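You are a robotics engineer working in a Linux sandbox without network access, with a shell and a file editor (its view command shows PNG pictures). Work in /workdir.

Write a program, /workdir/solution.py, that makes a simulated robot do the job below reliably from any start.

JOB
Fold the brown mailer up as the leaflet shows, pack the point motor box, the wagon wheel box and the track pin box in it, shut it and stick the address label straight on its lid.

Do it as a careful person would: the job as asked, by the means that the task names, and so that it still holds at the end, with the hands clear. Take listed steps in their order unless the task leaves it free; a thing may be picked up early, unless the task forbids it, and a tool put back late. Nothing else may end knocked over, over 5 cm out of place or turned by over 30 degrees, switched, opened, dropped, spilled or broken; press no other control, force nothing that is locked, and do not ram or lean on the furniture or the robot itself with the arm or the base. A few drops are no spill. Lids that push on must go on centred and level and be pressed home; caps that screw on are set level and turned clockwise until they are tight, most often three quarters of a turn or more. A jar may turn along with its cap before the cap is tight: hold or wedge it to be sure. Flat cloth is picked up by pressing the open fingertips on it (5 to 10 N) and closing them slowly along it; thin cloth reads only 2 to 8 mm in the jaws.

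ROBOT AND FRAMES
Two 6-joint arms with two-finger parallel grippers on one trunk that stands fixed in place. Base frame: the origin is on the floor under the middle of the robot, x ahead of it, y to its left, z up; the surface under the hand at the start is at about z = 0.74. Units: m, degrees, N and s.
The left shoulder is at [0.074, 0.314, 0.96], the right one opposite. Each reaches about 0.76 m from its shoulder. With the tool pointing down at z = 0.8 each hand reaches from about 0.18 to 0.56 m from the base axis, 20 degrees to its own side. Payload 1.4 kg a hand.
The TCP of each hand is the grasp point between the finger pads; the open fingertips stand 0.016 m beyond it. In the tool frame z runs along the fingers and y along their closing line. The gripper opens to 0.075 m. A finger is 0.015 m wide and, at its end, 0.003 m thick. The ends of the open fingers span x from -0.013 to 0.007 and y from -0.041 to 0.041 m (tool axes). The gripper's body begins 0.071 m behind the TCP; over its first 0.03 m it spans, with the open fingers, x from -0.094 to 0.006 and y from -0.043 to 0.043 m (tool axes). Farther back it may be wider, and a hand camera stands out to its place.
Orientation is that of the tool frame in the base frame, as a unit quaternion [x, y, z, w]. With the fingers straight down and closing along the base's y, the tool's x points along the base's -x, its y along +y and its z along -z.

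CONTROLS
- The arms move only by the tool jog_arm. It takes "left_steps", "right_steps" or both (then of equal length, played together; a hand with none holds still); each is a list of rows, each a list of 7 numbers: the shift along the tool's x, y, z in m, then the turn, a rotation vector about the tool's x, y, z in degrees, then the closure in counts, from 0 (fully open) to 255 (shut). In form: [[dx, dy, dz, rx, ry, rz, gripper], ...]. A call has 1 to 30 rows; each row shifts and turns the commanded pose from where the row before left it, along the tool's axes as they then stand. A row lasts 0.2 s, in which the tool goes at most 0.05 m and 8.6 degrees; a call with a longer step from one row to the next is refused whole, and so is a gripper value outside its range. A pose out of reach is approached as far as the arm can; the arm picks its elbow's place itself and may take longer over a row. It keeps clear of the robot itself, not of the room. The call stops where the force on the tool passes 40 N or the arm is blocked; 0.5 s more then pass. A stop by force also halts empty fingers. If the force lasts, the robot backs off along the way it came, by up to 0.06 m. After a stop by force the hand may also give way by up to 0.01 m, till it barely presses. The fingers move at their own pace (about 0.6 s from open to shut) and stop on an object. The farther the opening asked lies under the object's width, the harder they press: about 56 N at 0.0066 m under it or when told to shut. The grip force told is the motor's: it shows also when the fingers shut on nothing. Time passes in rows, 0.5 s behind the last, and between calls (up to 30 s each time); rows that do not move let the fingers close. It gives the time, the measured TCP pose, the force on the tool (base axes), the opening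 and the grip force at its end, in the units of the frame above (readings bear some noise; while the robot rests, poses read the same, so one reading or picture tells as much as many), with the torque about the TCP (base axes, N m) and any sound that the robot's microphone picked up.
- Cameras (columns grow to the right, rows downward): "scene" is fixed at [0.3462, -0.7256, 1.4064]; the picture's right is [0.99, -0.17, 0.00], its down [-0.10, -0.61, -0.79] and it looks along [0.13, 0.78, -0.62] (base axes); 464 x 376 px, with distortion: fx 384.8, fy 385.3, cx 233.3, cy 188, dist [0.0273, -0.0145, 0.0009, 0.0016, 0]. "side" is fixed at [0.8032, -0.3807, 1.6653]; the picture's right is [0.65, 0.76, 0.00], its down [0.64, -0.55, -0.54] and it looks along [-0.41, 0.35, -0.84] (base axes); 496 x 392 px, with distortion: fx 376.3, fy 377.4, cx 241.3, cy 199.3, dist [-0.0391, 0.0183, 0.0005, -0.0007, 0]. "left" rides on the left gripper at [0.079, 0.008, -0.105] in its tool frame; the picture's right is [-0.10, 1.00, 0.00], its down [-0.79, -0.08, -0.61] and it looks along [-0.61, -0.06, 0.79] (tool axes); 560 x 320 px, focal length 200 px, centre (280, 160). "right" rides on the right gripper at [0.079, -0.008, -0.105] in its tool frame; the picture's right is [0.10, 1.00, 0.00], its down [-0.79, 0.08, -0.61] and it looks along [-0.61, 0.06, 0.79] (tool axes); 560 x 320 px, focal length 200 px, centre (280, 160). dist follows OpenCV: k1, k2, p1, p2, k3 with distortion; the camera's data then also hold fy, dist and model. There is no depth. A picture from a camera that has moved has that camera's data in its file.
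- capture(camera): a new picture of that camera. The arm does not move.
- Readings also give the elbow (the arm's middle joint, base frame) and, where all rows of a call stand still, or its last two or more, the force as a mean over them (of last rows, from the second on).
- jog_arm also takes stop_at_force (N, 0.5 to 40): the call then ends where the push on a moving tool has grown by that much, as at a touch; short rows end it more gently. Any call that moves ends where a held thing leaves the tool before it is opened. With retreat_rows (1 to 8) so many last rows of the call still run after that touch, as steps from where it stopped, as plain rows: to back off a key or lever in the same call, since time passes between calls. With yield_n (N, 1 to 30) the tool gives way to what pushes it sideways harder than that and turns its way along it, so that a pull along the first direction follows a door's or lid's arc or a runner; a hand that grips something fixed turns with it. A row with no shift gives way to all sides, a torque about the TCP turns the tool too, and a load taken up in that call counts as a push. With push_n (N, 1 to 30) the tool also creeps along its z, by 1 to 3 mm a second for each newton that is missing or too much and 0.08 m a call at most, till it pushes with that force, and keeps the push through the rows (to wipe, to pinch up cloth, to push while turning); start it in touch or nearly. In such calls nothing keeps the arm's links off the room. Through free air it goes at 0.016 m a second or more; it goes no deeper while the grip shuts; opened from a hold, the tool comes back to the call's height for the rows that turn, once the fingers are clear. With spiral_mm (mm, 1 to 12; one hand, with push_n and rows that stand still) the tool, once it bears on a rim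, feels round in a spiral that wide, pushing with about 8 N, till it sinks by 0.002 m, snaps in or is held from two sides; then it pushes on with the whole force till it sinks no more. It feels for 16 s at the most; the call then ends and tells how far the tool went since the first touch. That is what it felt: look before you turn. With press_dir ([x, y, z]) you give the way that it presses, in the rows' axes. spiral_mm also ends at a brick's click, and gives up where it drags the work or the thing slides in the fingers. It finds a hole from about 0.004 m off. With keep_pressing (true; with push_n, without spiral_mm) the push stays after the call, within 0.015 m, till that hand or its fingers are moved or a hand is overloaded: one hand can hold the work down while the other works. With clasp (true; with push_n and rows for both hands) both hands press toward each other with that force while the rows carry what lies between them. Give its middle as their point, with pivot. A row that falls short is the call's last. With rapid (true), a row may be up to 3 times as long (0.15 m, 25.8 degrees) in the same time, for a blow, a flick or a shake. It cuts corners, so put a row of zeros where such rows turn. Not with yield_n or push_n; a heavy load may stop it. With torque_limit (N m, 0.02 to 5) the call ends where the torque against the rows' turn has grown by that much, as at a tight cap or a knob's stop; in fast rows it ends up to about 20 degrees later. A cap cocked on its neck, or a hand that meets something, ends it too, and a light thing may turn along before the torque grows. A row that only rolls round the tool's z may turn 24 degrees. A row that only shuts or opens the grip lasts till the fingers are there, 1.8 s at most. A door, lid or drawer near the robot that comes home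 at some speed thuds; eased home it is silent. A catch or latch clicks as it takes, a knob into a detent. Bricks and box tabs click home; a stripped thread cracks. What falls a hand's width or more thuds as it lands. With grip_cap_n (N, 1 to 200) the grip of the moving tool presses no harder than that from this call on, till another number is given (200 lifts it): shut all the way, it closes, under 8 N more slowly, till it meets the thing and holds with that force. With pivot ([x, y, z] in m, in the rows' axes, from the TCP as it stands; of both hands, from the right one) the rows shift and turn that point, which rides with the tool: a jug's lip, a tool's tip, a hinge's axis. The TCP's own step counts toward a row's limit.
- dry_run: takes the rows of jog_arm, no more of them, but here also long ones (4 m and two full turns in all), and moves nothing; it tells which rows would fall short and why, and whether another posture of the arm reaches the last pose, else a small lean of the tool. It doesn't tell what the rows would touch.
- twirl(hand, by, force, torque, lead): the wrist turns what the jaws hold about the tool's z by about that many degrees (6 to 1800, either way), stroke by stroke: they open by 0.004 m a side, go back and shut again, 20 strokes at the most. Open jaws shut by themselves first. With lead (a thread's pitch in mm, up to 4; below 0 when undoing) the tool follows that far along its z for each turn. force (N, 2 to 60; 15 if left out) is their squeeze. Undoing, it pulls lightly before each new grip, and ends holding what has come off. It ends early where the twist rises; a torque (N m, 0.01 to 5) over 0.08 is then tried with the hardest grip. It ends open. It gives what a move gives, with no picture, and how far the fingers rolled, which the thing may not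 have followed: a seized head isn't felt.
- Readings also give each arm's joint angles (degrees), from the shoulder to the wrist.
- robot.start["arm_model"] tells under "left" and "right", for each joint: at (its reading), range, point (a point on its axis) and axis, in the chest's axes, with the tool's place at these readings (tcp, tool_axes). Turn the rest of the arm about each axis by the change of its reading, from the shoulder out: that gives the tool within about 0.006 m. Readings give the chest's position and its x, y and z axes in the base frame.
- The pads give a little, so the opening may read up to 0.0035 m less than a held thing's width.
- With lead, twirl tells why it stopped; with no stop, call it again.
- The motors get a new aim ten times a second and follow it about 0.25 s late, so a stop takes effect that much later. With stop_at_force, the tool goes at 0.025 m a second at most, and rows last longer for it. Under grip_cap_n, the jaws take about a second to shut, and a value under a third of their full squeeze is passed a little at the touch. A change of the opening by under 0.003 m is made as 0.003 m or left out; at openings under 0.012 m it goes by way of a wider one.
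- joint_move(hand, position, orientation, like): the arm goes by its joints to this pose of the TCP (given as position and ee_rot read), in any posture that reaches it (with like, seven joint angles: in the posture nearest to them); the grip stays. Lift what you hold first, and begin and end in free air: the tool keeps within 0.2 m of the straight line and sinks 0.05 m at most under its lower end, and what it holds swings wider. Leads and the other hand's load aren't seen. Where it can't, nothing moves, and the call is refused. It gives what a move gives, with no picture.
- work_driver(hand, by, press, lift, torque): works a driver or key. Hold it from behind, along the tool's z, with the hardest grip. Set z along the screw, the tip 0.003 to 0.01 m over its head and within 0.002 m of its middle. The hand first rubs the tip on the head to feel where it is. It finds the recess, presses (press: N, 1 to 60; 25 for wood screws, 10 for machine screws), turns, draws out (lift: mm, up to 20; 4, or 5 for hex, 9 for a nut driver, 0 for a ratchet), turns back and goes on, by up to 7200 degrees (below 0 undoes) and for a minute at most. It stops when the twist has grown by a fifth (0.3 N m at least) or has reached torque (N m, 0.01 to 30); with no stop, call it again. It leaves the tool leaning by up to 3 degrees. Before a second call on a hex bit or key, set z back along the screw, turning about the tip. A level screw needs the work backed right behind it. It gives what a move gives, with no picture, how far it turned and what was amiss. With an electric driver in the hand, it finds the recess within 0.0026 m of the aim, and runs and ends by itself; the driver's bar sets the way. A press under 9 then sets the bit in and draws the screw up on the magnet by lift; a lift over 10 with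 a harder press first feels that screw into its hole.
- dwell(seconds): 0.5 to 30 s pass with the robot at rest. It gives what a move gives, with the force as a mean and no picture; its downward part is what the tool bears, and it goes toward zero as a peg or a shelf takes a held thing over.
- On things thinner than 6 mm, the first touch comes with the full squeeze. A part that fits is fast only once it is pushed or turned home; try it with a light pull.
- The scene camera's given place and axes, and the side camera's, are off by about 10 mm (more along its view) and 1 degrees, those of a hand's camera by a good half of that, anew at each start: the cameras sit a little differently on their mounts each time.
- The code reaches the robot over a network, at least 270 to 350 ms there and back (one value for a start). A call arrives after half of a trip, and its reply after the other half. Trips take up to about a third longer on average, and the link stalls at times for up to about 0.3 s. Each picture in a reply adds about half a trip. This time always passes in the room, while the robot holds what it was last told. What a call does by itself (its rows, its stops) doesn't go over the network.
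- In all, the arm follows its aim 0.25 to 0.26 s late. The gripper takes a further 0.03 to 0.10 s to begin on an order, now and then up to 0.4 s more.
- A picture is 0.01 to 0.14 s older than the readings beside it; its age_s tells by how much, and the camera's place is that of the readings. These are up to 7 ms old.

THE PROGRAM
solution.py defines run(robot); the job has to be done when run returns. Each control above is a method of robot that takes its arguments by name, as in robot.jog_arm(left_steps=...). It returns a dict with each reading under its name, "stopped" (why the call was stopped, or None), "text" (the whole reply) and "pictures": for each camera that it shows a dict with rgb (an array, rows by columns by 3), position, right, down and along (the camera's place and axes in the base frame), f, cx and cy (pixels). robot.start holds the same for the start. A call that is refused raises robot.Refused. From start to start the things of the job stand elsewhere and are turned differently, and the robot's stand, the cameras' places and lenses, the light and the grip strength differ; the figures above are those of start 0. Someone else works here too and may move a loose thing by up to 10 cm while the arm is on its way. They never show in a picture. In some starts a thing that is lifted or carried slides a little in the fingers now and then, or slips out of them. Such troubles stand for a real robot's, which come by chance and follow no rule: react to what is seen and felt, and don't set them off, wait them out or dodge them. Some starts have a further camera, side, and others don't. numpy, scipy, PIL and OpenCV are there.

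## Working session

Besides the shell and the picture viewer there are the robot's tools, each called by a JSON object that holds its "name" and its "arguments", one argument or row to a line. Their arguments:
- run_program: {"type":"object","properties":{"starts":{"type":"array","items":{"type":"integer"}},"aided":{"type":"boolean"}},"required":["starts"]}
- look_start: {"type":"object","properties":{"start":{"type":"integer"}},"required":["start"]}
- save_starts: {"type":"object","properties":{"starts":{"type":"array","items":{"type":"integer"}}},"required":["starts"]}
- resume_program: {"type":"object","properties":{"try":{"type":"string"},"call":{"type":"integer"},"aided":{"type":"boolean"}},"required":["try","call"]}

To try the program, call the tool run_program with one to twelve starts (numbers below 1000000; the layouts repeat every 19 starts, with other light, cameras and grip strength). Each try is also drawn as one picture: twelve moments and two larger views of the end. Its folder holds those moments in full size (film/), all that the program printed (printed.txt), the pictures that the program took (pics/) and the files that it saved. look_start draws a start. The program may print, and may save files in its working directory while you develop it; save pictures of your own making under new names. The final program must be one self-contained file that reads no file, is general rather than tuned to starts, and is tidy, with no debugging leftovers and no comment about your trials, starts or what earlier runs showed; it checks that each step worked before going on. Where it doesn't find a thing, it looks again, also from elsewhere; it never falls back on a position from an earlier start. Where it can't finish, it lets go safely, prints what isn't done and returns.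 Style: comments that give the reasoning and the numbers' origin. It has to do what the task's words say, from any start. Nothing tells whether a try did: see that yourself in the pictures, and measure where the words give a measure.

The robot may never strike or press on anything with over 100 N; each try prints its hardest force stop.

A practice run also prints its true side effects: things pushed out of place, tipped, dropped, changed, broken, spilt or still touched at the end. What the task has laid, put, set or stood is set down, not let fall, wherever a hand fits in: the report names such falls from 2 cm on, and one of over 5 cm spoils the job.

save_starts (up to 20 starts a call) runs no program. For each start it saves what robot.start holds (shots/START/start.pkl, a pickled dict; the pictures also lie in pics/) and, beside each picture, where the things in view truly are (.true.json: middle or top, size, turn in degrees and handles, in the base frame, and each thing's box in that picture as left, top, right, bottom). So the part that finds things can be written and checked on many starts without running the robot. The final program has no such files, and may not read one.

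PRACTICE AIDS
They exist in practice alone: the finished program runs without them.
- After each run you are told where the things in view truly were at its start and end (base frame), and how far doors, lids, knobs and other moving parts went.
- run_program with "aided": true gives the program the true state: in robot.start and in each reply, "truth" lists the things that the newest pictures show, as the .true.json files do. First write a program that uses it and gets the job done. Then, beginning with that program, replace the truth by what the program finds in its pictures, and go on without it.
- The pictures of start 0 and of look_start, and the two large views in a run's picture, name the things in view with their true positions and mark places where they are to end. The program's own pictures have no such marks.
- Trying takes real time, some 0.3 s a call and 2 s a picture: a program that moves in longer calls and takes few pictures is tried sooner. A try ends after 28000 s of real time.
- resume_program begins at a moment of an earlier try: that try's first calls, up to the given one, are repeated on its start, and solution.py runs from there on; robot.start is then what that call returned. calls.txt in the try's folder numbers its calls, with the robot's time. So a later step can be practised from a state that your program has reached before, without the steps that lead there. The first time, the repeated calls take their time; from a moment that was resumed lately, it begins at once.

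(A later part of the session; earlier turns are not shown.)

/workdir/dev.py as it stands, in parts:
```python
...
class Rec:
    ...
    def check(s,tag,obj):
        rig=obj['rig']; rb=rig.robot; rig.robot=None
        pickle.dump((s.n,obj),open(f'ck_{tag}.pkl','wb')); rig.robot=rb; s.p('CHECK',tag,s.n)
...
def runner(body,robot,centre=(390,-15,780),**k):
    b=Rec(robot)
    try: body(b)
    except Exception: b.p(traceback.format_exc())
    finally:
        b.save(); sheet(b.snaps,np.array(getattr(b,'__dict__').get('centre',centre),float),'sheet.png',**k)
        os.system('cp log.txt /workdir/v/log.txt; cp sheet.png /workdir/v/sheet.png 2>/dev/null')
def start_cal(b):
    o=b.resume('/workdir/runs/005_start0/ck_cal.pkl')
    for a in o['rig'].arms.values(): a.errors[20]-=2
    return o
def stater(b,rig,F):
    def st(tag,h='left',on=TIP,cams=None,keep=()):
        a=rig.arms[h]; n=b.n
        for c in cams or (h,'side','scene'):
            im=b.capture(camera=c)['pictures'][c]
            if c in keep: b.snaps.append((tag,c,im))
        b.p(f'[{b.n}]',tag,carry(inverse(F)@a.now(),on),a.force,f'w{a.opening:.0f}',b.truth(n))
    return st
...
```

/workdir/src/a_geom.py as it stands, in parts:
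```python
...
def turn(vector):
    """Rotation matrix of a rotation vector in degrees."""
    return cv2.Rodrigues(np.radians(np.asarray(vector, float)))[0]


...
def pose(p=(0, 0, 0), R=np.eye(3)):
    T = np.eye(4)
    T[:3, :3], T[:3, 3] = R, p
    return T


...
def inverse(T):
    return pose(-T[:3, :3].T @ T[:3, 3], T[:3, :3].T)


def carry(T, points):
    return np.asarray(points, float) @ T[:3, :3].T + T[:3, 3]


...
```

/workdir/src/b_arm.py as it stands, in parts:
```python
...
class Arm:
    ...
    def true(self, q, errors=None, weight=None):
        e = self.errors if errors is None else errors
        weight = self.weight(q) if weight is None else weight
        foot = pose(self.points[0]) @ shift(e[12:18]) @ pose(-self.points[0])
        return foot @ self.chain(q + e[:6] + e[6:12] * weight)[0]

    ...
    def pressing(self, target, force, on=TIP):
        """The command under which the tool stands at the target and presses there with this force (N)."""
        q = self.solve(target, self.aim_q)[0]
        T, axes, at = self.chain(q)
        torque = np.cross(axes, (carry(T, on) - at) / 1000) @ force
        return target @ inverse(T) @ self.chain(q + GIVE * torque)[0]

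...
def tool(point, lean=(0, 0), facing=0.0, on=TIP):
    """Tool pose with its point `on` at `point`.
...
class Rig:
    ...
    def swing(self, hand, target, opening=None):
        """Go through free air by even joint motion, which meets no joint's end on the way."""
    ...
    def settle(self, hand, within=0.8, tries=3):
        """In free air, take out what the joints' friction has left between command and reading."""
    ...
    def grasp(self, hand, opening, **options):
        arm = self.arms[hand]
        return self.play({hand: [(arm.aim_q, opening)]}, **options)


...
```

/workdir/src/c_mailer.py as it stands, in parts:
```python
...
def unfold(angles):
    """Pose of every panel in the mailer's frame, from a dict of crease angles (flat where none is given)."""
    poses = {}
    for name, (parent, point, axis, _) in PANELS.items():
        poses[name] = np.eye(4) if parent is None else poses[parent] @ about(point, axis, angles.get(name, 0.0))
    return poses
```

```bash
cd /workdir; cat src/d_see.py dev.py; cat runs/020_start0/solution.py; cat runs/014_start0/solution.py; cat runs/005_start0/solution.py
```

```text
# ---------------------------------------------------------------- seeing the mailer

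def rim_points(spacing=5.0):
    """Points along every panel's outline: panel number, flat position, outward normal."""
    rows = []
    for k, (_, _, _, outline) in enumerate(PANELS.values()):
        for a, b in zip(outline, np.roll(outline, -1, 0)):
            length = np.linalg.norm(b - a) - 4      # corners are left out: they blur
            count, along = int(np.ceil(length / spacing)), unit(b - a)
            rows += [(k, *(a + along * (2 + (i + 0.5) * length / count)), 0, along[1], -along[0], 0)
                     for i in range(count if length > 4 else 0)]
    rows = np.array(rows)
    rows = rows[(rows[:, 1] > -128) | (abs(rows[:, 2]) > 13)]   # the front wall's thumb notch
    return rows[:, 0].astype(int), rows[:, 1:4], rows[:, 4:7]


RIM_PANEL, RIM_AT, RIM_OUT = rim_points()


def hangs_on(panel, crease):
    return panel == crease or panel is not None and hangs_on(PANELS[panel][0], crease)


MOVED_BY = np.array([[hangs_on(p, c) for c in CREASES] for p in PANELS], float)


class Mailer:
    """Where the mailer is and how far each crease is folded."""

    def __init__(self, frame, angles=None):
        self.frame, self.angles = frame, {**dict.fromkeys(CREASES, 0.0), **(angles or {})}

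    def copy(self):
        return Mailer(self.frame.copy(), self.angles)

    def panels(self):
        return np.array([self.frame @ T for T in unfold(self.angles).values()])

    def hits(self, eye, points):
        """How far along each ray from the eye through a point it meets each panel: 1 at the point, inf never."""
        out = np.full((len(points), len(PANELS)), np.inf)
        for k, (T, (_, _, _, outline)) in enumerate(zip(self.panels(), PANELS.values())):
            e, p = carry(inverse(T), eye), carry(inverse(T), points)
            sides = unit(np.roll(outline, -1, 0) - outline) @ [[0, -1], [1, 0]]
            for z in (0.3, CARD - 0.3):
                t = (z - e[2]) / np.where(abs(p[:, 2] - e[2]) < 1e-9, 1e-9, p[:, 2] - e[2])
                spot = e[:2] + t[:, None] * (p - e)[:, :2]
                inside = (spot @ sides.T - (outline * sides).sum(1)).max(1) < 0.3
                out[:, k] = np.minimum(out[:, k], np.where(inside & (t > 0), t, np.inf))
        return out

    def outline_in(self, view):
        """The rim points in sight: index, place, pixel, outward direction in the picture, and if card lies behind."""
        T = self.panels()[RIM_PANEL]
        R, eye = T[:, :3, :3], view.pose[:3, 3]
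        low = np.einsum("nij,nj->ni", R, RIM_AT) + T[:, :3, 3]
        out, up = np.einsum("nij,nj->ni", R, RIM_OUT), R[:, :, 2]
        # Of a cut edge's two lines the outline is the far one where the cut faces the camera.
        above, facing = ((eye - low) * up).sum(1) > CARD / 2, ((eye - low) * out).sum(1) > 0
        X = low + up * CARD * (above != facing)[:, None]
        uv = view.pixels(X)
        along = view.pixels(X + np.cross(up, out)) - uv
        normal = unit(along) @ [[0, -1], [1, 0]]
        outward = ((view.pixels(X + out) - uv) * normal).sum(1)
        normal *= np.sign(outward)[:, None]
        scale = view.depth(X) / view.f[0]       # mm a pixel
        ok = (view.depth(X) > 25) & view.shows(uv) & (np.linalg.norm(along, axis=1) * scale > 0.25)
        index = np.flatnonzero(ok)
        X, uv, normal, scale = X[ok], uv[ok], normal[ok], scale[ok]
        side = (normal @ view.pose[:3, :2].T) * scale[:, None]
        distance = np.linalg.norm(X - eye, axis=1)
        inner, outer = self.hits(eye, X - 0.5 * side), self.hits(eye, X + 3.5 * side)
        inner[np.arange(len(X)), RIM_PANEL[index]] = np.inf
        clear = (1 - inner.min(1)) * distance < 5
        beyond = (outer.min(1) - 1) * distance
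        return index[clear], X[clear], uv[clear], normal[clear], beyond[clear]


def peaks(score):
    """Place of each row's highest value, to a fraction of a sample, and that value."""
    k = np.clip(score.argmax(1), 1, score.shape[1] - 2)
    a, b, c = (score[np.arange(len(k)), k + i] for i in (-1, 0, 1))
    return k + np.clip(0.5 * (a - c) / np.minimum(a - 2 * b + c, -1e-6), -1, 1), b


def card_edges(view, mailer, reach):
    """Look along the normals of the expected outline for the step from brown card to anything greyer."""
    index, X, uv, normal, beyond = mailer.outline_in(view)
    keep = np.isinf(beyond)
    index, X, uv, normal = index[keep], X[keep], uv[keep], normal[keep]
    if not len(index):
        return index, X, uv, normal, 0
    steps = np.arange(-reach - 3, reach + 3.01, 0.5)
    line = uv[:, None] + normal[:, None] * steps[:, None]
    rgb, shown = view.sample(line), view.shows(line)
    redness = rgb[..., 0] - rgb[..., 2]
    tint = redness / (rgb.sum(-1) + 10)
    # Card is about 0.2 redder than the grey table by this measure, whatever the light's cast.
    usable = (tint[:, :-12] - tint[:, 12:] > 0.07) & shown[:, :-12] & shown[:, 12:]
    at, strength = peaks((redness[:, 4:-8] - redness[:, 8:-4]) * usable)
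    offset = -reach + 0.5 * at
    ok = (strength > 4) & (abs(offset) < reach - 0.3)
    return index[ok], X[ok], uv[ok] + normal[ok] * offset[ok, None], normal[ok], len(ok)


def fit_mailer(views, mailer, loose, creases=None, shake=(0.8, 0.25), reaches=(12, 7, 4, 2.5, 2.5)):
    """Move the model until its outline lies on the card's edges in the views.

    loose: spreads of the frame's six freedoms; creases: spread of each angle that may change;
    shake: how far each camera may be off (mm, degrees). Returns the model with its support noted.
    """
    creases = creases or {}
    columns = [CREASES.index(c) for c in creases]
    spread = np.r_[loose, list(creases.values()), np.tile(np.repeat(shake, 3), len(views))] + 1e-6
    x, first, told = np.zeros(len(spread)), 6 + len(columns), [v.pose for v in views]

    def place():
        frame = pose(mailer.frame[:3, 3] + x[:3], turn(x[3:6]) @ mailer.frame[:3, :3])
        for i, (view, T) in enumerate(zip(views, told)):
            d = x[first + 6 * i:first + 6 * i + 6]
            view.pose = pose(T[:3, 3] + d[:3], turn(d[3:]) @ T[:3, :3])
        return Mailer(frame, {**mailer.angles, **{c: mailer.angles[c] + a for c, a in zip(creases, x[6:])}})

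    for reach in reaches:
        model = place()
        found = [card_edges(v, model, reach) for v in views]
        panels = model.panels()
        local = [np.einsum("nij,nj->ni", np.linalg.inv(panels)[RIM_PANEL[f[0]]], np.c_[f[1], np.ones(len(f[1]))]) for f in found]
        for _ in range(3):
            model = place()
            panels = model.panels()
            rows, misses = [], []
            for i, (view, (index, _, seen, normal, _)) in enumerate(zip(views, found)):
                X = np.einsum("nij,nj->ni", panels[RIM_PANEL[index]], local[i])[:, :3]
                uv = view.pixels(X)
                pull = np.stack([((view.pixels(X + e) - uv) * normal).sum(1) for e in np.eye(3)], -1)
                J = np.zeros((len(X), len(x)))
                J[:, :3], J[:, 3:6] = pull, np.radians(np.cross(X - model.frame[:3, 3], pull))
                for j, k in enumerate(columns):
                    _, point, axis, _ = PANELS[CREASES[k]]
                    lever = np.cross(X - carry(panels[k + 1], point), pull) @ (panels[k + 1][:3, :3] @ axis)
                    J[:, 6 + j] = np.radians(lever) * MOVED_BY[RIM_PANEL[index], k]
                J[:, first + 6 * i:first + 6 * i + 6] = -np.c_[pull, np.radians(np.cross(X - view.pose[:3, 3], pull))]
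                rows.append(J)
                misses.append(((seen - uv) * normal).sum(1))
            J, miss = np.vstack(rows), np.concatenate(misses)
            width = reach / 4       # neighbouring points err alike, hence the generous 2.5 below
            weight = 1 / (1 + (miss / width) ** 2) / (2.5 * width) ** 2
            H = J.T @ (J * weight[:, None]) + np.diag(spread ** -2)
            x += np.linalg.solve(H, J.T @ (weight * miss) - x / spread ** 2)
    model = place()
    model.cameras = [v.pose for v in views]
    for view, T in zip(views, told):
        view.pose = T
    model.information = H
    model.doubt = dict(zip(("x", "y", "z", "roll", "pitch", "yaw", *creases), np.sqrt(np.diag(np.linalg.inv(H)))))
    model.met = int((abs(miss) < 1).sum())
    model.share = model.met / max(sum(f[4] for f in found), 1)
    return model


# ---------------------------------------------------------------- calibration

def finger_edges(opening):
    """Points on the fingers' outline, its direction there, and the way out in the picture."""
    rows = []
    for s in (-1, 1):
        lines = [(0, 1, 8, 1), (1, 2, 12, 1)] + ([(3, 4, 8, -1)] if opening > 55 else [])
        for a, b, count, way in lines:
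            for t in np.linspace(0.1, 0.85, count):
                point = FINGER[a] + (FINGER[b] - FINGER[a]) * t + (0, opening / 2, 0)
                rows.append((*point * (1, s, 1), *unit(FINGER[b] - FINGER[a]) * (1, s, 1), way * s, 0))
        rows += [(*(FINGER[0] * (1, 0.6, 1) + (0, opening / 2, 0)) * (1, s, 1), 0, 1, 0, 0, -1)] * 2
    return np.split(np.array(rows), (3, 6), axis=1)


def finger_offset(arm, views):
    """How far the camera sits off its told place on the hand, from where it sees the dark fingers."""
    lines = []
    for view in views:
        X, along, way = finger_edges(view.opening)
        normal = unit(view.pixels(X + along, arm.lens) - view.pixels(X, arm.lens)) @ [[0, -1], [1, 0]]
        lines.append((view, X, normal * np.sign((normal * way).sum(1))[:, None]))

    def contrast(view, uv, normal):
        return view.sample(uv + 0.75 * normal)[..., 0] - view.sample(uv - 0.75 * normal)[..., 0]

    grid = np.stack(np.meshgrid(*[np.arange(-16.5, 17, 1.5)] * 3), -1).reshape(-1, 3)
    score = sum(np.tanh(contrast(v, v.pixels(X - grid[:, None], arm.lens), n) / 20).sum(1) for v, X, n in lines[:3])
    offset = grid[score.argmax()]
    for reach in (3, 2, 1.5):
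        steps, rows, misses = np.arange(-reach, reach + 0.01, 0.25), [], []
        for view, X, normal in lines:
            uv, J = slopes(lambda d: view.pixels(X - d, arm.lens), offset)
            at, strength = peaks(contrast(view, uv[:, None] + normal[:, None] * steps[:, None], normal[:, None]))
            rows.append(np.einsum("ni,nij->nj", normal, J)[strength > 15])
            misses.append((0.25 * at - reach)[strength > 15])
        J, miss = np.vstack(rows), np.concatenate(misses)
        weight = 1 / (1 + (3 * miss / reach) ** 2)
        offset = offset + np.linalg.solve(J.T @ (J * weight[:, None]) + 0.01 * np.eye(3), J.T @ (weight * miss))
    return offset


def sight(view, mailer):
    """The camera's pose in the flat blank's frame and its covariance, or None where the fit is poor."""
    fit = fit_mailer([view], mailer, np.zeros(6), shake=(15, 3), reaches=(22, 14, 8, 4, 2.5, 2.5))
    if fit.met < 60 or fit.share < 0.6:
        return None
    return view, inverse(mailer.frame) @ fit.cameras[0], np.linalg.inv(fit.information[6:, 6:])


def calibrate(rig, sights, frame):
    """Fit the blank's place and the errors of arms and fixed cameras to all sightings of the blank."""
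    fingers = {h: finger_offset(a, [s[0] for s in sights if s[0].hand == h]) for h, a in rig.arms.items()}
    spread = np.r_[ERROR_SPREAD, ERROR_SPREAD, 50, 50, 10]
    expected = np.zeros(len(spread))
    for i, hand in enumerate(HANDS):
        expected[24 * i + 18:24 * i + 21], spread[24 * i + 18:24 * i + 21] = fingers[hand], 0.3
    mine = [s for s in sights if s[0].hand]
    weights = [rig.arms[s[0].hand].weight(s[0].q) for s in mine]
    play = np.diag(np.r_[0.8, 0.8, 0.5, 0.15, 0.15, 0.15] ** 2)     # backlash and the readings' rounding
    scales = [np.linalg.inv(np.linalg.cholesky(s[2] + play)) for s in mine]

    def misses(x):
        out = []
        for (view, seen, _), weight, scale in zip(mine, weights, scales):
            arm, e = rig.arms[view.hand], x[24 * HANDS.index(view.hand):][:24]
            out.append(scale @ gap(arm.true(view.q, e, weight) @ arm.mount(e), frame @ level(*x[48:], 0) @ seen))
        return np.array(out)

    x = expected.copy()
    for round_ in range(4):
        miss, J = slopes(misses, x)
        trust = np.repeat(1 / (1 + (miss ** 2).sum(1) / 20) if round_ else np.ones(len(miss)), 6)
        J = J.reshape(-1, len(x))
        x -= np.linalg.solve(J.T @ (J * trust[:, None]) + np.diag(spread ** -2),
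                             J.T @ (trust * miss.ravel()) + (x - expected) / spread ** 2)
    for i, hand in enumerate(HANDS):
        rig.arms[hand].errors = x[24 * i:24 * i + 24]
    frame = frame @ level(*x[48:], 0)
    for view, seen, _ in sights:
        if not view.hand:
            d = inverse(view.told) @ frame @ seen
            rig.fixed[view.name] = np.r_[d[:3, 3], turn_of(d)]
    return frame, np.sqrt((miss ** 2).mean(1))
"""dev helpers: loads src/*.py into one namespace, records calls, checkpoints"""
import glob, pickle, time, os, sys, traceback, types
lib=types.ModuleType('lib'); sys.modules['lib']=lib
for _f in sorted(glob.glob('/workdir/src/*.py')): exec(compile(open(_f).read(),_f,'exec'),lib.__dict__)
from lib import *
np.set_printoptions(precision=1,suppress=True,linewidth=170)
class Rec:
    def __init__(s,robot):
        s.r=robot; s.start=robot.start; s.Refused=robot.Refused; s.log=[('start',{},robot.start)]; s.f=open('log.txt','w'); s.n=0; s.T={}; s.snaps=[]
    def __getattr__(s,n):
        if n.startswith('__'): raise AttributeError(n)
        def f(**k):
            r=getattr(s.r,n)(**k); s.log.append((n,k,r)); s.n+=1
            if n=='capture':
                for t in r.get('truth',[]): s.T[t['name'].replace('brown mailer ','')]=dict(t,n=s.n)
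            if r.get('stopped'): s.p('   STOP',s.n,r['stopped'][:110])
            for key in r:
                if 'sound' in key or 'hear' in key or 'reach' in key: s.p('   NOTE',s.n,key[:30],r[key])
            return r
        return f
    def save(s): pickle.dump(s.log,open('log.pkl','wb'))
    def p(s,*a): print(*[round(float(x),1) if isinstance(x,(float,np.floating)) else x for x in a],file=s.f,flush=True)
    def truth(s,since=0):
        short=lambda n:''.join(w[0] for w in n.split()[:-1]).upper()+n.split()[-1]
        out=[f"{short(n)}={t['now']:.0f}" for n,t in s.T.items() if 'now' in t and t['n']>since and abs(t['now'])>0.9]
        m=s.T.get('brown mailer')
        if m and m['n']>since: out.append(f"M={[round(c*1000) for c in m['centre']]},{m['yaw']+90:.0f},t{m['tilt']}")
        return ' '.join(out)
    def snap(s,tag,cams=('scene','side'),keep=None):
        n=s.n
        for c in cams:
            im=s.capture(camera=c)['pictures'][c]
            if keep is None or c in keep: s.snaps.append((tag,c,im))
        s.p(f'[{s.n}]',tag,s.truth(n))
    def check(s,tag,obj):
        rig=obj['rig']; rb=rig.robot; rig.robot=None
        pickle.dump((s.n,obj),open(f'ck_{tag}.pkl','wb')); rig.robot=rb; s.p('CHECK',tag,s.n)
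    def resume(s,path):
        s.n,obj=pickle.load(open(path,'rb')); obj['rig'].robot=s; return obj
def sheet(snaps,centre,path,cols=4,size=300,span=400):
    tiles=[]
    for tag,c,im in snaps:
        v=View(im);rgb=(255*(v.rgb/255.)**0.75).astype(np.uint8)
        if c in('scene','side'):
            u=v.pixels(np.array([centre]))[0];r=span/2*v.f[0]/v.depth(centre);k=size/2/r
            t=cv2.warpAffine(rgb,np.array([[k,0,size/2-k*u[0]],[0,k,size/2-k*u[1]]]),(size,size),flags=cv2.INTER_CUBIC)
        else:
            t=cv2.resize(rgb[::-1,::-1][:,120:440],(size,size),interpolation=cv2.INTER_AREA)
        cv2.putText(t,tag,(3,14),0,0.5,(255,255,0),1);tiles.append(t)
    if not tiles: return
    while len(tiles)%cols: tiles.append(0*tiles[0])
    cv2.imwrite(path,np.vstack([np.hstack(tiles[i:i+cols]) for i in range(0,len(tiles),cols)])[...,::-1])
def runner(body,robot,centre=(390,-15,780),**k):
    b=Rec(robot)
    try: body(b)
    except Exception: b.p(traceback.format_exc())
    finally:
        b.save(); sheet(b.snaps,np.array(getattr(b,'__dict__').get('centre',centre),float),'sheet.png',**k)
        os.system('cp log.txt /workdir/v/log.txt; cp sheet.png /workdir/v/sheet.png 2>/dev/null')
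def start_cal(b):
    o=b.resume('/workdir/runs/005_start0/ck_cal.pkl')
    for a in o['rig'].arms.values(): a.errors[20]-=2
    return o
def stater(b,rig,F):
    def st(tag,h='left',on=TIP,cams=None,keep=()):
        a=rig.arms[h]; n=b.n
        for c in cams or (h,'side','scene'):
            im=b.capture(camera=c)['pictures'][c]
            if c in keep: b.snaps.append((tag,c,im))
        b.p(f'[{b.n}]',tag,carry(inverse(F)@a.now(),on),a.force,f'w{a.opening:.0f}',b.truth(n))
    return st
SHELF=Solid([block((-100,170),(-430,430),(850,880))],25)
def room(arm,q,op,M=None,other=None,things=()):
    """clearances by name; other=(arm,q,op)"""
    T=arm.true(q); fing,body=hand_solids(int(round(op))); c,r=arm.links(q); out={}
    out['table']=min(carry(T,body.points)[:,2].min(),(c[:,2]-r).min())-TABLE
    out['ftable']=carry(T,fing.points)[:,2].min()-TABLE
    sol=[('shelf',SHELF,np.eye(4))]+list(things)
    if M is not None: sol+=[(n,SLABS[n],P) for n,P in zip(PANELS,M.panels())]
    for n,s,P in sol:
        k=8 if n=='shelf' else 0
        out['f:'+n]=clearance(fing,T,s,P); out[n]=min(clearance(body,T,s,P),(s.distance(carry(inverse(P),c[k:]))-r[k:]).min())
    if other:
        a2,q2,op2=other; T2=a2.true(q2); s2=hand_solids(int(round(op2))); c2,r2=a2.links(q2)
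        out['other']=min(*[clearance(a,T,b,T2) for a in (fing,body) for b in s2],(np.linalg.norm(c[:,None]-c2,axis=2)-r[:,None]-r2).min(),
            *[(b.distance(carry(inverse(T2),c))-r).min() for b in s2],*[(b.distance(carry(inverse(T),c2))-r2).min() for b in (fing,body)])
    return out
def report(tag,arm,T,op,M=None,other=None,things=(),lim=12,q0=None):
    q,miss=arm.reach(T) if q0 is None else arm.solve(T,q0)
    r=room(arm,q,op,M,other,things)
    print(tag,f'miss {miss:.0f}' if miss>1 else '',np.round(q).astype(int),' '.join(f'{k}={v:.0f}' for k,v in sorted(r.items(),key=lambda x:x[1]) if v<lim))
    return q
def offline():
    class R: start=pickle.load(open('/workdir/shots/0/start.pkl','rb'))
    return Rig(R)
import sys; sys.path.insert(0,'/workdir')
from dev import *
def body(b):
    o=b.resume('/workdir/runs/019_start0/ck_front.pkl'); rig=o['rig']; M=o['M']; F=M.frame@level(2,1,-2,0); st=stater(b,rig,F); L,R=rig.arms['left'],rig.arms['right']
    h='left'; ON=np.array([3,-20,16.]); r=72.6; Y=55
    P=lambda x,z,l=(30,0): F@tool((x,Y,z),l,-90,ON)
    W=lambda T,fx,fz: L.pressing(T,F[:3,:3]@(fx,0,fz),ON)
    rig.go(h,P(-138,40),P(-138,10),on=ON); rig.settle(h)
    rig.go(h,W(P(-138,1),0,-4),speed=20,on=ON); st('down',h,on=ON,cams=(h,))
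    z0=carry(inverse(F)@L.now(),ON)[2]+0.1*L.force[2]
    rig.go(h,W(P(-56.5-r+4,z0),5,-2),speed=30,on=ON); st('in',h,on=ON,cams=(h,))
    def B(a):
        r=np.interp(a,(0,20,40,60),(66,63,57,55))
        T=P(-56.5-r*cosd(a)-1.5*sind(a),1.5+r*sind(a)-1.5*cosd(a),(np.interp(a,(0,20,60,150),(30,35,30,15)),np.interp(a,(0,150),(0,-25))))
        f=1+a/60
        return W(T,f*sind(a),f*cosd(a))
    for a in (10,20,30):
        rig.go(h,B(a-5),B(a),speed=25,on=ON); st(f'a{a}',h,on=ON,cams=(h,))
    for top in (90,130,150,165,180):
        if rig.go(h,*[B(a) for a in range(top%10+30,top+1,10)],on=ON,speed=60): break
        rig.note(b.dwell(seconds=1)); st(f'top{top}',h,on=ON,cams=(h,),keep=(h,) if top in(130,180) else ())
        rig.go(h,*[B(a) for a in range(top,20,-10)],on=ON,speed=80); st('  off',h,on=ON,cams=(h,))
    st('end',h,on=ON,keep=(h,'side'))
    b.check('front',o)
def run(robot): runner(body,robot)
import sys; sys.path.insert(0,'/workdir')
from dev import *
def body(b):
    o=start_cal(b); rig=o['rig']; M=o['M']; F=M.frame; st=stater(b,rig,F)
    def hold(h,x):
        s=SIDE[h]; T=lambda z:F@tool((x,s*50,z),(10,-s*25),-s*20)
        rig.swing(h,T(60),0); rig.go(h,T(12)); rig.go(h,rig.arms[h].pressing(T(5),-UP*20),speed=30); st('hold',h,cams=(h,))
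    def peel(h,x,y0,r,lean=12,down=3,f=8,speed=20,top=55):
        s=SIDE[h]; L=rig.arms[h]; ON=np.array([3,20*s,16.])
        P=lambda y,z,l=lean: F@tool((x,s*y,z),(0,-s*l),0,ON)
        W=lambda T,fy,fz: L.pressing(T,F[:3,:3]@(0,s*fy,fz),ON)
        rig.swing(h,P(y0+r+6,70),40); rig.go(h,P(y0+r+6,10)); rig.settle(h)
        rig.go(h,W(P(y0+r+6,1),0,-4),speed=20,on=ON); st('down',h,on=ON,cams=(h,))
        z0=carry(inverse(F)@L.now(),ON)[2]+0.1*L.force[2]
        rig.go(h,W(P(y0+r,z0),-f,-down),speed=30,on=ON); st('in',h,on=ON,cams=(h,))
        def A(a,f=f*.75,t=.5): return W(P(y0+r*cosd(a),z0+r*sind(a)),-f*cosd(a)-t*sind(a),-f*sind(a)+t*cosd(a))
        rig.go(h,A(4,f=f),speed=speed/2,on=ON)
        for a in (15,35,top):
            rig.go(h,A(a-10),A(a),speed=speed,on=ON); st(f'a{a}',h,on=ON,cams=(h,))
        rig.go(h,P(y0+r*cosd(top)+10,r*sind(top)+25),on=ON); st('off',h,on=ON,cams=(h,),keep=(h,))
        rig.go(h,P(y0+r,110),on=ON)
    hold('right',90); peel('left',88,90,52); rig.go('right',F@tool((90,-70,70),(10,25),20))
    hold('right',-90); peel('left',-85,90,52,lean=6); rig.go('right',F@tool((-90,-70,70),(10,25),20)); rig.swing('right',tool((350,-300,950)))
    hold('left',90); peel('right',88,90,52,lean=20); rig.go('left',F@tool((90,50,90),(10,-25),-20))
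    hold('left',-90); peel('right',-85,90,52,f=6,speed=40)
    b.check('ears',o)
def run(robot): runner(body,robot)
import sys; sys.path.insert(0,'/workdir')
from dev import *
def body(b):
    rig=Rig(b); T={t['name']:t for t in b.start['truth']}['brown mailer']
    M=Mailer(level(T['centre'][0]*1000,T['centre'][1]*1000,T['yaw']+90)); c=M.frame[:3,3]
    park=lambda h: rig.swing(h,tool((300,430*SIDE[h],950)))
    park('left'); S=[]
    for h in ('right','left'):
        s=SIDE[h]
        for dx,dy,z,lean,facing,op in ((0,0,170,(15,-15),-20,75),(-20,50,110,(0,0),0,0),(0,100,90,(10,-35),0,75),(40,-30,110,(30,-10),30,0),(0,20,100,(15,-15),-80,75),(-60,0,130,(20,5),-120,0),(60,40,80,(35,-25),-40,75)):
            rig.swing(h,tool(c+(dx,s*dy,z),(lean[0],s*lean[1]),s*facing),op); rig.note(b.dwell(seconds=0.5))
            v=rig.look(h); r=sight(v,M); b.p(h,rig.arms[h].q,r is not None)
            if r: S.append(r)
        park(h)
    for cam in rig.fixed:
        r=sight(rig.look(cam),M); b.p(cam,r is not None)
        if r: S.append(r)
    t=time.time(); M.frame,res=calibrate(rig,S,M.frame); b.p(M.frame[:3,3],yaw_of(M.frame),res,time.time()-t,rig.fixed)
    for h in HANDS: b.p(rig.arms[h].errors.round(2).tolist())
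    for h in HANDS:
        a=rig.arms[h]; s=SIDE[h]
        for at,lean,f in (((0,0),(0,0),0),((-30,60*s),(20,-20*s),-60*s)):
            rig.swing(h,M.frame@tool((*at,60),lean,f),0); rig.go(h,M.frame@tool((*at,12),lean,f)); rig.settle(h); o=[]
            for z in (8,4,0,-4):
                rig.go(h,M.frame@tool((*at,z),lean,f)); o.append((float(carry(inverse(M.frame)@a.now(),TIP)[2].round(1)),float(a.force[2])))
            b.p(h,o); rig.go(h,M.frame@tool((*at,60),lean,f))
        park(h)
    b.check('cal',dict(rig=rig,M=M))
def run(robot): runner(body,robot)
```

View /workdir/start0/pics/000_side.png

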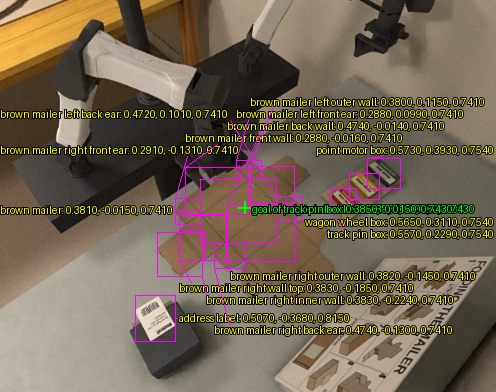

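```bash
cd /workdir; cat runs/020_start0/log.txt; ls v; python3 -c "
import json
for t in json.load(open('shots/0/pics/000_side.true.json')) if 0 else []: print(t)
"; ls shots/0 shots/0/pics; cat lay.py
```

```text
[150] down [-139.4   54.6    1.5] [-1.3  1.   5.2] w40 Fwall=6 M=[383, -13, 741],-1,t0
[152] in [-125.4   55.2    2.3] [-3.5  0.6 -0.2] w40 Fwall=7 M=[383, -13, 741],-1,t0
[154] a10 [-124.6   54.8    8.9] [-1.6 -0.2 -1.1] w40 Fwall=12 M=[383, -13, 741],-1,t0
[156] a20 [-122.3   55.3   17.9] [-2.4 -0.5 -1. ] w40 Fwall=19 M=[383, -13, 742],-1,t0
[158] a30 [-118.6   55.6   25.8] [-5.3 -1.6 -2.8] w40 Fwall=25 M=[383, -13, 742],-1,t0
[161] top90 [-64.1  57.4  54.3] [-3.8  1.1 -0.3] w40 Fwall=82 M=[383, -13, 741],-1,t0
[163]   off [-107.6   53.7   34. ] [-0.5  0.2  1. ] w40 Fwall=44 M=[383, -13, 741],-1,t0
[166] top130 [-24.8  55.9  45.3] [-3.7  0.6  1.4] w40 Fwall=128 M=[383, -13, 741],-1,t0
[168]   off [-105.5   53.    33.9] [-0.2  1.6 -0.3] w40 Fwall=70 M=[383, -13, 741],-1,t0
[171] top150 [-12.8  56.6  34.1] [-3.7  2.6 11.7] w40 Fwall=146 LFear=-24 RFear=-24 M=[383, -13, 741],-1,t0
[173]   off [-104.5   53.4   34.9] [-0.3  1.8  0.2] w40 Fwall=71 LFear=-9 RFear=-9 M=[383, -13, 741],-1,t0
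[176] top165 [-4.9 54.9 22.3] [-3.2  2.7 13.8] w40 Fwall=160 LFear=-74 RFear=-74 M=[383, -13, 741],-1,t0
[178]   off [-96.6  52.9  38.5] [3.1 0.3 4.5] w40 Fwall=79 LFear=-39 RFear=-39 M=[383, -13, 742],-1,t0
   STOP 179 stopped in row 16 (left hand): the force on the tool passed its limit at 44 N (the readings are from after the
[182] end [-5.4 53.5 24. ] [0.2 1.2 8.2] w40 Fwall=159 LFear=-73 RFear=-73 M=[383, -13, 741],-1,t0
CHECK front 182
a.png
log.txt
m_scene0.png
m_scene1.png
s0_left.png
s0_right.png
s0_scene.png
s0_side.png
sheet.png
stiff.pkl
shots/0:
pics
start.pkl

shots/0/pics:
000_left.json
000_left.png
000_left.true.json
000_right.json
000_right.png
000_right.true.json
000_scene.json
000_scene.png
000_scene.true.json
000_side.json
000_side.png
000_side.true.json
from dev import *
import json
def truth(s):
    T={}
    for f in glob.glob(f'/workdir/shots/{s}/pics/*.true.json'):
        for t in json.load(open(f))['things']: T[t['name']]=t
    return T
if __name__=='__main__':
  for s in range(19):
    T=truth(s); m=T['brown mailer']; F=level(m['centre'][0]*1000,m['centre'][1]*1000,m['yaw']+90)
    st=pickle.load(open(f'shots/{s}/start.pkl','rb'))
    o=f"{s:2d} M({F[0,3]:.0f},{F[1,3]:4.0f},{yaw_of(F):3.0f}) "
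    for n in ('point motor box','wagon wheel box','track pin box','address label'):
        if n in T:
            p=carry(inverse(F),np.array(T[n]['centre'])*1000); o+=f"{n[0]}({p[0]:4.0f},{p[1]:4.0f},{wrap(T[n]['yaw']-yaw_of(F),180):3.0f}) "
        else: o+=' '*17
    o+=str(np.round(np.array(st['pictures']['scene']['position'])*1000))+(' side' if 'side' in st['pictures'] else '')
    print(o)
```

```bash
cd /workdir
cat >> dev.py <<'E'
def fork(point,roll=0,pitch=0,facing=0,on=TIP):
    R=turn((0,0,facing))@turn((roll,0,0))@turn((0,-pitch,0))@np.diag([-1.,1,-1])
    return pose(np.asarray(point,float)-R@np.asarray(on,float),R)
E
cat > solution.py <<'E'
import sys; sys.path.insert(0,'/workdir')
from dev import *
def body(b):
    o=start_cal(b); rig=o['rig']; M=o['M']; F=M.frame; st=stater(b,rig,F); L,R=rig.arms['left'],rig.arms['right']
    T=lambda z:F@tool((0,-40,z),(15,30),0)
    rig.swing('right',T(60),0); rig.go('right',T(12)); rig.go('right',R.pressing(T(3),-UP*25),speed=30); st('hold','right',cams=('right',))
    h='left'; ON=np.array([3,20,16.]); X=0
    def edge(t,d=0):
        U=unfold({'left outer':t,'left top':.57*t,'left inner':.52*t})['left inner']
        return carry(U,(X,244-d,0)),U[:3,1],U[:3,2]
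    P=lambda p,l=12: F@fork(p,-l,0,0,ON)
    W=lambda T,f,on=ON: L.pressing(T,F[:3,:3]@f,on)
    rig.swing(h,P((X,250,70)),40); rig.go(h,P((X,250,10))); rig.settle(h)
    rig.go(h,W(P((X,250,1)),(0,0,-4)),speed=20,on=ON); st('down',h,on=ON,cams=(h,))
    z0=carry(inverse(F)@L.now(),ON)[2]+0.1*L.force[2]
    rig.go(h,W(P((X,244,z0)),(0,-8,-3)),speed=30,on=ON); st('in',h,on=ON,cams=(h,))
    def A(t,f=6):
        p,al,n=edge(t); return W(P(p+UP*z0,12+t*.8),-f*al+.7*n)
    rig.go(h,A(1,8),speed=10,on=ON)
    for t in (5,10,16,22):
        rig.go(h,A(t-2),A(t),speed=25,on=ON); st(f't{t}',h,on=ON,cams=(h,))
    rig.go(h,P(edge(22)[0]+(0,25,10),30),on=ON); st('off',h,on=ON,keep=('side','scene'))
    b.check('peel',o)
def run(robot): runner(body,robot)
E
```

```text
(no output)
```

{"name": "resume_program", "arguments": {
  "try": "005_start0",
  "call": 88,
  "aided": true
}}

```text
start 0: the program ran to its end; ended at 155 s after 24 calls; force stops 0; side effects: parcel is still touched; picture: runs/021_start0/film.png
truly, at the start (base frame, m): brown mailer middle [0.381, -0.015, 0.741], turned -89.0 degrees; point motor box middle [0.573, 0.393, 0.754], turned -5.0 degrees; brown mailer inside top [0.385, -0.015, 0.743], turned -89.0 degrees; wagon wheel box middle [0.565, 0.311, 0.754], turned -5.0 degrees; track pin box middle [0.557, 0.229, 0.754], turned -5.0 degrees; address label middle [0.507, -0.368, 0.815], turned -97.0 degrees; brown mailer right front ear middle [0.291, -0.131, 0.741], turned to -0.0 degrees (shut 90.0, open 0.0); brown mailer front wall middle [0.288, -0.016, 0.741], turned to 0.0 degrees (shut 90.0, open 0.0); brown mailer right outer wall middle [0.382, -0.145, 0.741], turned to -0.0 degrees (shut 90.0, open 0.0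); brown mailer right wall top middle [0.383, -0.185, 0.741], turned to 0.0 degrees (shut 90.0, open 0.0); brown mailer right inner wall middle [0.383, -0.224, 0.741], turned to 0.0 degrees (shut 90.0, open 0.0); brown mailer right back ear middle [0.474, -0.13, 0.741], turned to 0.0 degrees (shut 90.0, open 0.0); brown mailer back wall middle [0.474, -0.014, 0.741], turned to -0.0 degrees (shut 90.0, open 0.0); brown mailer left front ear middle [0.288, 0.099, 0.741], turned to -0.0 degrees (shut 90.0, open 0.0); brown mailer left outer wall middle [0.38, 0.115, 0.741], turned to -0.0 degrees (shut 90.0, open 0.0); brown mailer left back ear middle [0.472, 0.101, 0.741], turned to 0.0 degrees (shut 90.0, open 0.0)
truly, at the end (base frame, m): brown mailer middle [0.381, -0.015, 0.741], turned -90.0 degrees; point motor box middle [0.573, 0.393, 0.754], turned -5.0 degrees; brown mailer inside top [0.385, -0.015, 0.743], turned -90.0 degrees; wagon wheel box middle [0.565, 0.311, 0.754], turned -5.0 degrees; track pin box middle [0.557, 0.229, 0.754], turned -5.0 degrees; address label middle [0.507, -0.368, 0.815], turned -97.0 degrees; brown mailer right outer wall middle [0.383, -0.145, 0.741], turned to 0.0 degrees (shut 90.0, open 0.0); brown mailer front wall middle [0.289, -0.016, 0.742], turned to 0.0 degrees (shut 90.0, open 0.0); brown mailer right front ear middle [0.291, -0.131, 0.742], turned to 0.0 degrees (shut 90.0, open 0.0); brown mailer left inner wall middle [0.38, 0.194, 0.742], turned to -1.6 degrees (shut 90.0, open 0.0); brown mailer back wall middle [0.475, -0.014, 0.741], turned to 0.0 degrees (shut 90.0, open 0.0); brown mailer right back ear middle [0.474, -0.129, 0.742], turned to 0.0 degrees (shut 90.0, open 0.0); brown mailer right wall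 top middle [0.383, -0.185, 0.742], turned to -0.0 degrees (shut 90.0, open 0.0); brown mailer left wall top middle [0.38, 0.155, 0.742], turned to 0.2 degrees (shut 90.0, open 0.0); brown mailer left outer wall middle [0.38, 0.115, 0.742], turned to 0.7 degrees (shut 90.0, open 0.0); brown mailer right inner wall middle [0.383, -0.224, 0.742], turned to -0.0 degrees (shut 90.0, open 0.0)
truly, parts that move: brown mailer right front ear turns from 90 (shut) to 0 (open) degrees: -0 at the start, -0 to -0 on the way, 0 at the end; brown mailer front wall turns from 90 (shut) to 0 (open) degrees: 0 at the start, 0 to 0 on the way, 0 at the end; brown mailer right outer wall turns from 90 (shut) to 0 (open) degrees: -0 at the start, -0 to -0 on the way, 0 at the end; brown mailer right wall top turns from 90 (shut) to 0 (open) degrees: 0 at the start, 0 to 0 on the way, -0 at the end; brown mailer right inner wall turns from 90 (shut) to 0 (open) degrees: 0 at the start, 0 to 0 on the way, -0 at the end; brown mailer right back ear turns from 90 (shut) to 0 (open) degrees: 0 at the start, 0 to 0 on the way, 0 at the end; brown mailer back wall turns from 90 (shut) to 0 (open) degrees: -0 at the start, -0 to -0 on the way, 0 at the end; brown mailer left front ear turns from 90 (shut) to 0 (open) degrees: -0 at the start, -0 to -0 on the way, 0 at the end
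```

```bash
cd /workdir; cat v/log.txt
```

```text
[92] hold [ -8.4 -44.5   0.6] [-0.7 -7.3 27.8] w0 M=[381, -15, 741],1,t0
[97] down [ -0.3 250.    1. ] [-1.1  0.4  7.3] w40 M=[381, -15, 741],1,t0
[99] in [ -0.4 242.6   1.1] [-1.8  5.6  5.2] w40 M=[381, -15, 741],1,t0
[102] t5 [  0.  242.1  18.7] [ 0.2  3.2 -0.5] w40 LOwall=3 LIwall=3 LWtop=3 M=[381, -15, 741],1,t0
[104] t10 [ -0.3 237.6  37.9] [-0.2  3.   0.8] w40 LOwall=6 LIwall=8 LWtop=8 M=[381, -15, 741],1,t0
[106] t16 [ -0.5 228.8  59.5] [ 1.9  2.5 -0.2] w40 LOwall=11 LIwall=12 LWtop=12 M=[381, -15, 741],1,t0
[108] t22 [ -0.7 212.2  81. ] [ 0.9  1.1 -1.5] w40 LIwall=-2 M=[381, -15, 741],0,t0
[112] off [ -1.9 240.9  88.3] [-0.3  0.  -1.7] w40 LIwall=-2 M=[381, -15, 741],0,t0
CHECK peel 112
```

```bash
cd /workdir; cat > solution.py <<'E'
import sys; sys.path.insert(0,'/workdir')
from dev import *
def body(b):
    o=start_cal(b); rig=o['rig']; M=o['M']; F=M.frame; st=stater(b,rig,F); L,R=rig.arms['left'],rig.arms['right']
    T=lambda z:F@tool((0,-40,z),(15,30),0)
    rig.swing('right',T(60),0); rig.go('right',T(12)); rig.go('right',R.pressing(T(3),-UP*25),speed=30); st('hold','right',cams=('right',))
    h='left'; ON=np.array([3,-2,16.]); X=0
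    def edge(t,d=0):
        U=unfold({'left outer':.7*t,'left top':t,'left inner':t})['left inner']
        return carry(U,(X,244-d,0)),U[:3,1],U[:3,2]
    P=lambda p,l: F@fork(p,-l,0,0,ON)
    W=lambda T,f,on=ON: L.pressing(T,F[:3,:3]@f,on)
    for l0 in (30,45,20):
        rig.swing(h,P((X,250,70),l0),0); rig.go(h,P((X,250,12),l0)); rig.settle(h)
        rig.go(h,W(P((X,250,2),l0),(0,0,-4)),speed=20,on=ON); st('down',h,on=ON,cams=(h,))
        z0=carry(inverse(F)@L.now(),ON)[2]+0.1*L.force[2]
        rig.go(h,W(P((X,244,z0),l0),(0,-8,-3)),speed=30,on=ON); st('in',h,on=ON,cams=(h,))
        def A(t,f=6):
            p,al,n=edge(t,np.interp(t,(4,12),(0,12))); return W(P(p+UP*z0,np.interp(t,(0,12),(l0,45))),-np.interp(t,(4,12),(f,0))*al+.7*n)
        rig.go(h,A(1,8),speed=10,on=ON)
        for t in (4,8,12):
            rig.go(h,A(t-2),A(t),speed=25,on=ON); st(f't{t}',h,on=ON,cams=(h,))
        if b.T['left inner wall']['now']>5: break
    b.check('peel',o)
    for t in (20,30,40):
        rig.go(h,A(t-5),A(t),speed=40,on=ON); st(f't{t}',h,on=ON,cams=(h,))
    st('end',h,on=ON,keep=('side','scene'))
def run(robot): runner(body,robot)
E
```

```text
(no output)
```

{"name": "resume_program", "arguments": {
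  "try": "005_start0",
  "call": 88,
  "aided": true
}}

```text
start 0: the program ran to its end; ended at 194 s after 59 calls; force stops 0; side effects: parcel is still touched; picture: runs/022_start0/film.png
truly, at the start (base frame, m): brown mailer middle [0.381, -0.015, 0.741], turned -89.0 degrees; point motor box middle [0.573, 0.393, 0.754], turned -5.0 degrees; brown mailer inside top [0.385, -0.015, 0.743], turned -89.0 degrees; wagon wheel box middle [0.565, 0.311, 0.754], turned -5.0 degrees; track pin box middle [0.557, 0.229, 0.754], turned -5.0 degrees; address label middle [0.507, -0.368, 0.815], turned -97.0 degrees; brown mailer right front ear middle [0.291, -0.131, 0.741], turned to -0.0 degrees (shut 90.0, open 0.0); brown mailer front wall middle [0.288, -0.016, 0.741], turned to 0.0 degrees (shut 90.0, open 0.0); brown mailer right outer wall middle [0.382, -0.145, 0.741], turned to -0.0 degrees (shut 90.0, open 0.0); brown mailer right wall top middle [0.383, -0.185, 0.741], turned to 0.0 degrees (shut 90.0, open 0.0); brown mailer right inner wall middle [0.383, -0.224, 0.741], turned to 0.0 degrees (shut 90.0, open 0.0); brown mailer right back ear middle [0.474, -0.13, 0.741], turned to 0.0 degrees (shut 90.0, open 0.0); brown mailer back wall middle [0.474, -0.014, 0.741], turned to -0.0 degrees (shut 90.0, open 0.0); brown mailer left front ear middle [0.288, 0.099, 0.741], turned to -0.0 degrees (shut 90.0, open 0.0); brown mailer left outer wall middle [0.38, 0.115, 0.741], turned to -0.0 degrees (shut 90.0, open 0.0); brown mailer left back ear middle [0.472, 0.101, 0.741], turned to 0.0 degrees (shut 90.0, open 0.0)
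truly, at the end (base frame, m): brown mailer middle [0.381, -0.014, 0.741], turned -90.0 degrees; point motor box middle [0.573, 0.393, 0.754], turned -5.0 degrees; brown mailer inside top [0.385, -0.014, 0.743], turned -90.0 degrees; wagon wheel box middle [0.565, 0.311, 0.754], turned -5.0 degrees; track pin box middle [0.557, 0.229, 0.754], turned -5.0 degrees; address label middle [0.507, -0.368, 0.815], turned -97.0 degrees; brown mailer right outer wall middle [0.383, -0.144, 0.742], turned to 0.0 degrees (shut 90.0, open 0.0); brown mailer front wall middle [0.289, -0.015, 0.742], turned to 0.0 degrees (shut 90.0, open 0.0); brown mailer right front ear middle [0.291, -0.13, 0.742], turned to 0.0 degrees (shut 90.0, open 0.0); brown mailer left wall top middle [0.38, 0.156, 0.742], turned to 0.7 degrees (shut 90.0, open 0.0); brown mailer left outer wall middle [0.38, 0.116, 0.741], turned to 0.0 degrees (shut 90.0, open 0.0); brown mailer back wall middle [0.475, -0.013, 0.741], turned to 0.0 degrees (shut 90.0, open 0.0); brown mailer right back ear middle [0.474, -0.128, 0.742], turned to 0.0 degrees (shut 90.0, open 0.0); brown mailer right wall top middle [0.383, -0.184, 0.742], turned to -0.0 degrees (shut 90.0, open 0.0); brown mailer left inner wall middle [0.38, 0.195, 0.743], turned to 0.8 degrees (shut 90.0, open 0.0); brown mailer left back ear middle [0.472, 0.102, 0.742], turned to 0.0 degrees (shut 90.0, open 0.0)
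truly, parts that move: brown mailer right front ear turns from 90 (shut) to 0 (open) degrees: -0 at the start, -0 to -0 on the way, 0 at the end; brown mailer front wall turns from 90 (shut) to 0 (open) degrees: 0 at the start, 0 to 0 on the way, 0 at the end; brown mailer right outer wall turns from 90 (shut) to 0 (open) degrees: -0 at the start, -0 to -0 on the way, 0 at the end; brown mailer right wall top turns from 90 (shut) to 0 (open) degrees: 0 at the start, 0 to 0 on the way, -0 at the end; brown mailer right inner wall turns from 90 (shut) to 0 (open) degrees: 0 at the start, 0 to 0 on the way, -0 at the end; brown mailer right back ear turns from 90 (shut) to 0 (open) degrees: 0 at the start, 0 to 0 on the way, 0 at the end; brown mailer back wall turns from 90 (shut) to 0 (open) degrees: -0 at the start, -0 to -0 on the way, 0 at the end; brown mailer left front ear turns from 90 (shut) to 0 (open) degrees: -0 at the start, -0 to -0 on the way, 0 at the end
```

```bash
cd /workdir; cat v/log.txt
```

```text
[92] hold [ -8.4 -44.5   0.6] [-0.7 -7.3 27.8] w0 M=[381, -15, 741],1,t0
[97] down [ -0.3 249.5   2.1] [-1.1  2.7  8.4] w0 M=[381, -15, 741],1,t0
[99] in [ -1.3 242.7   3. ] [ 1.2 10.2  7.7] w0 M=[381, -15, 741],1,t0
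[102] t4 [ -2.9 233.1  21.7] [ 0.1 -0.2 -0.4] w0 M=[381, -15, 741],1,t0
[104] t8 [ -1.7 228.3  34.1] [-0.1 -0.5  0.4] w0 M=[381, -15, 741],1,t0
[106] t12 [ -1.  221.3  45.5] [ 1.3  0.  -0.6] w0 M=[381, -15, 741],1,t0
[113] down [  1.4 251.8   3.4] [1.  0.7 4.7] w0 M=[381, -15, 741],1,t0
[115] in [  0.3 243.9   4.4] [-1.7  6.   2.1] w0 M=[381, -15, 741],1,t0
[118] t4 [  0.4 235.   26.6] [ 2.1  0.7 -0.5] w0 M=[381, -15, 741],1,t0
[120] t8 [  1.1 230.1  38.5] [ 1.5  0.4 -0.2] w0 M=[381, -15, 741],0,t0
[122] t12 [  1.3 221.7  48.5] [ 1.2  0.1 -0.9] w0 M=[381, -15, 741],0,t0
[129] down [  1.2 250.7   2.1] [-1.5  0.2  2.5] w0 M=[381, -14, 741],0,t0
[131] in [  0.7 243.4   2.6] [1.  7.4 6.7] w0 M=[381, -14, 741],0,t0
[134] t4 [  0.  235.7  21.7] [0.9 0.1 0.1] w0 M=[381, -14, 741],0,t0
[136] t8 [ -0.  230.   36.9] [-0.4 -0.2 -0.2] w0 M=[381, -14, 741],0,t0
[138] t12 [  1.  221.5  48.3] [ 0.2 -1.5  0.8] w0 M=[381, -14, 741],0,t0
CHECK peel 138
[140] t20 [  0.8 206.1  71.3] [-0.1 -0.1 -1. ] w0 M=[381, -14, 741],0,t0
[142] t30 [ -1.2 176.6  92.7] [ 0.9  0.2 -0.6] w0 M=[381, -14, 741],0,t0
[144] t40 [  0.1 143.4 101.5] [0.1 0.5 0.4] w0 M=[381, -14, 741],0,t0
[147] end [  0.1 143.4 101.5] [0.1 0.5 0.4] w0 M=[381, -14, 741],0,t0
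```

```bash
cd /workdir
cat > solution.py <<'E'
import sys; sys.path.insert(0,'/workdir')
from dev import *
def body(b):
    o=start_cal(b); rig=o['rig']; M=o['M']; F=M.frame; st=stater(b,rig,F); L,R=rig.arms['left'],rig.arms['right']
    T=lambda z:F@tool((0,-30,z),(15,30),0)
    rig.swing('right',T(60),0); rig.go('right',T(12)); rig.go('right',R.pressing(T(3),-UP*25),speed=30); st('hold','right',cams=('right',))
    h='left'; ON=np.array([3,15,16.]); X=0
    def edge(a,t,d=0,z=0):
        U=unfold({'left outer':a,'left top':t,'left inner':t})['left inner']
        return carry(U,(X,244-d,z)),U[:3,1],U[:3,2]
    P=lambda p,l=12,on=ON: F@fork(p,-l,0,0,on)
    W=lambda T,f,on=ON: L.pressing(T,F[:3,:3]@f,on)
    rig.swing(h,P((X,250,70)),30); rig.go(h,P((X,250,10))); rig.settle(h)
    rig.go(h,W(P((X,250,1)),(0,0,-4)),speed=20,on=ON); st('down',h,on=ON,cams=(h,))
    z0=carry(inverse(F)@L.now(),ON)[2]+0.1*L.force[2]
    rig.go(h,W(P((X,244,z0)),(0,-8,-3)),speed=30,on=ON); st('in',h,on=ON,cams=(h,))
    def A(t,f=6):
        p,al,n=edge(.7*t,t,np.interp(t,(7,15),(0,22))); return W(P(p+UP*z0,np.interp(t,(1,11),(12,48))),-np.interp(t,(5,12),(f,0))*al+.7*n)
    rig.go(h,A(1,8),speed=10,on=ON)
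    for t in (5,9,12,15):
        rig.go(h,A(t-2),A(t),speed=25,on=ON); st(f't{t}',h,on=ON,cams=(h,),keep=(h,) if t==15 else ())
    G=lambda a,t: P(edge(a,t,22,1.5)[0]+UP*z0,90-a-2*t,TIP)
    rig.go(h,(G(12,15),0),speed=20); rig.grasp(h,0); st('pinch',h,cams=(h,),keep=(h,))
    for a in (30,60,90,105):
        rig.go(h,G(a-10,8),G(a,8),speed=60); st(f'a{a}',h,cams=(h,'side'))
    rig.go(h,G(90,8),G(75,8),G(60,8),speed=80); rig.grasp(h,30); rig.go(h,G(60,8)@pose((0,0,-45))); st('free',h,keep=('side','scene'))
    b.check('up',o)
def run(robot): runner(body,robot)
E
```

```text
(no output)
```

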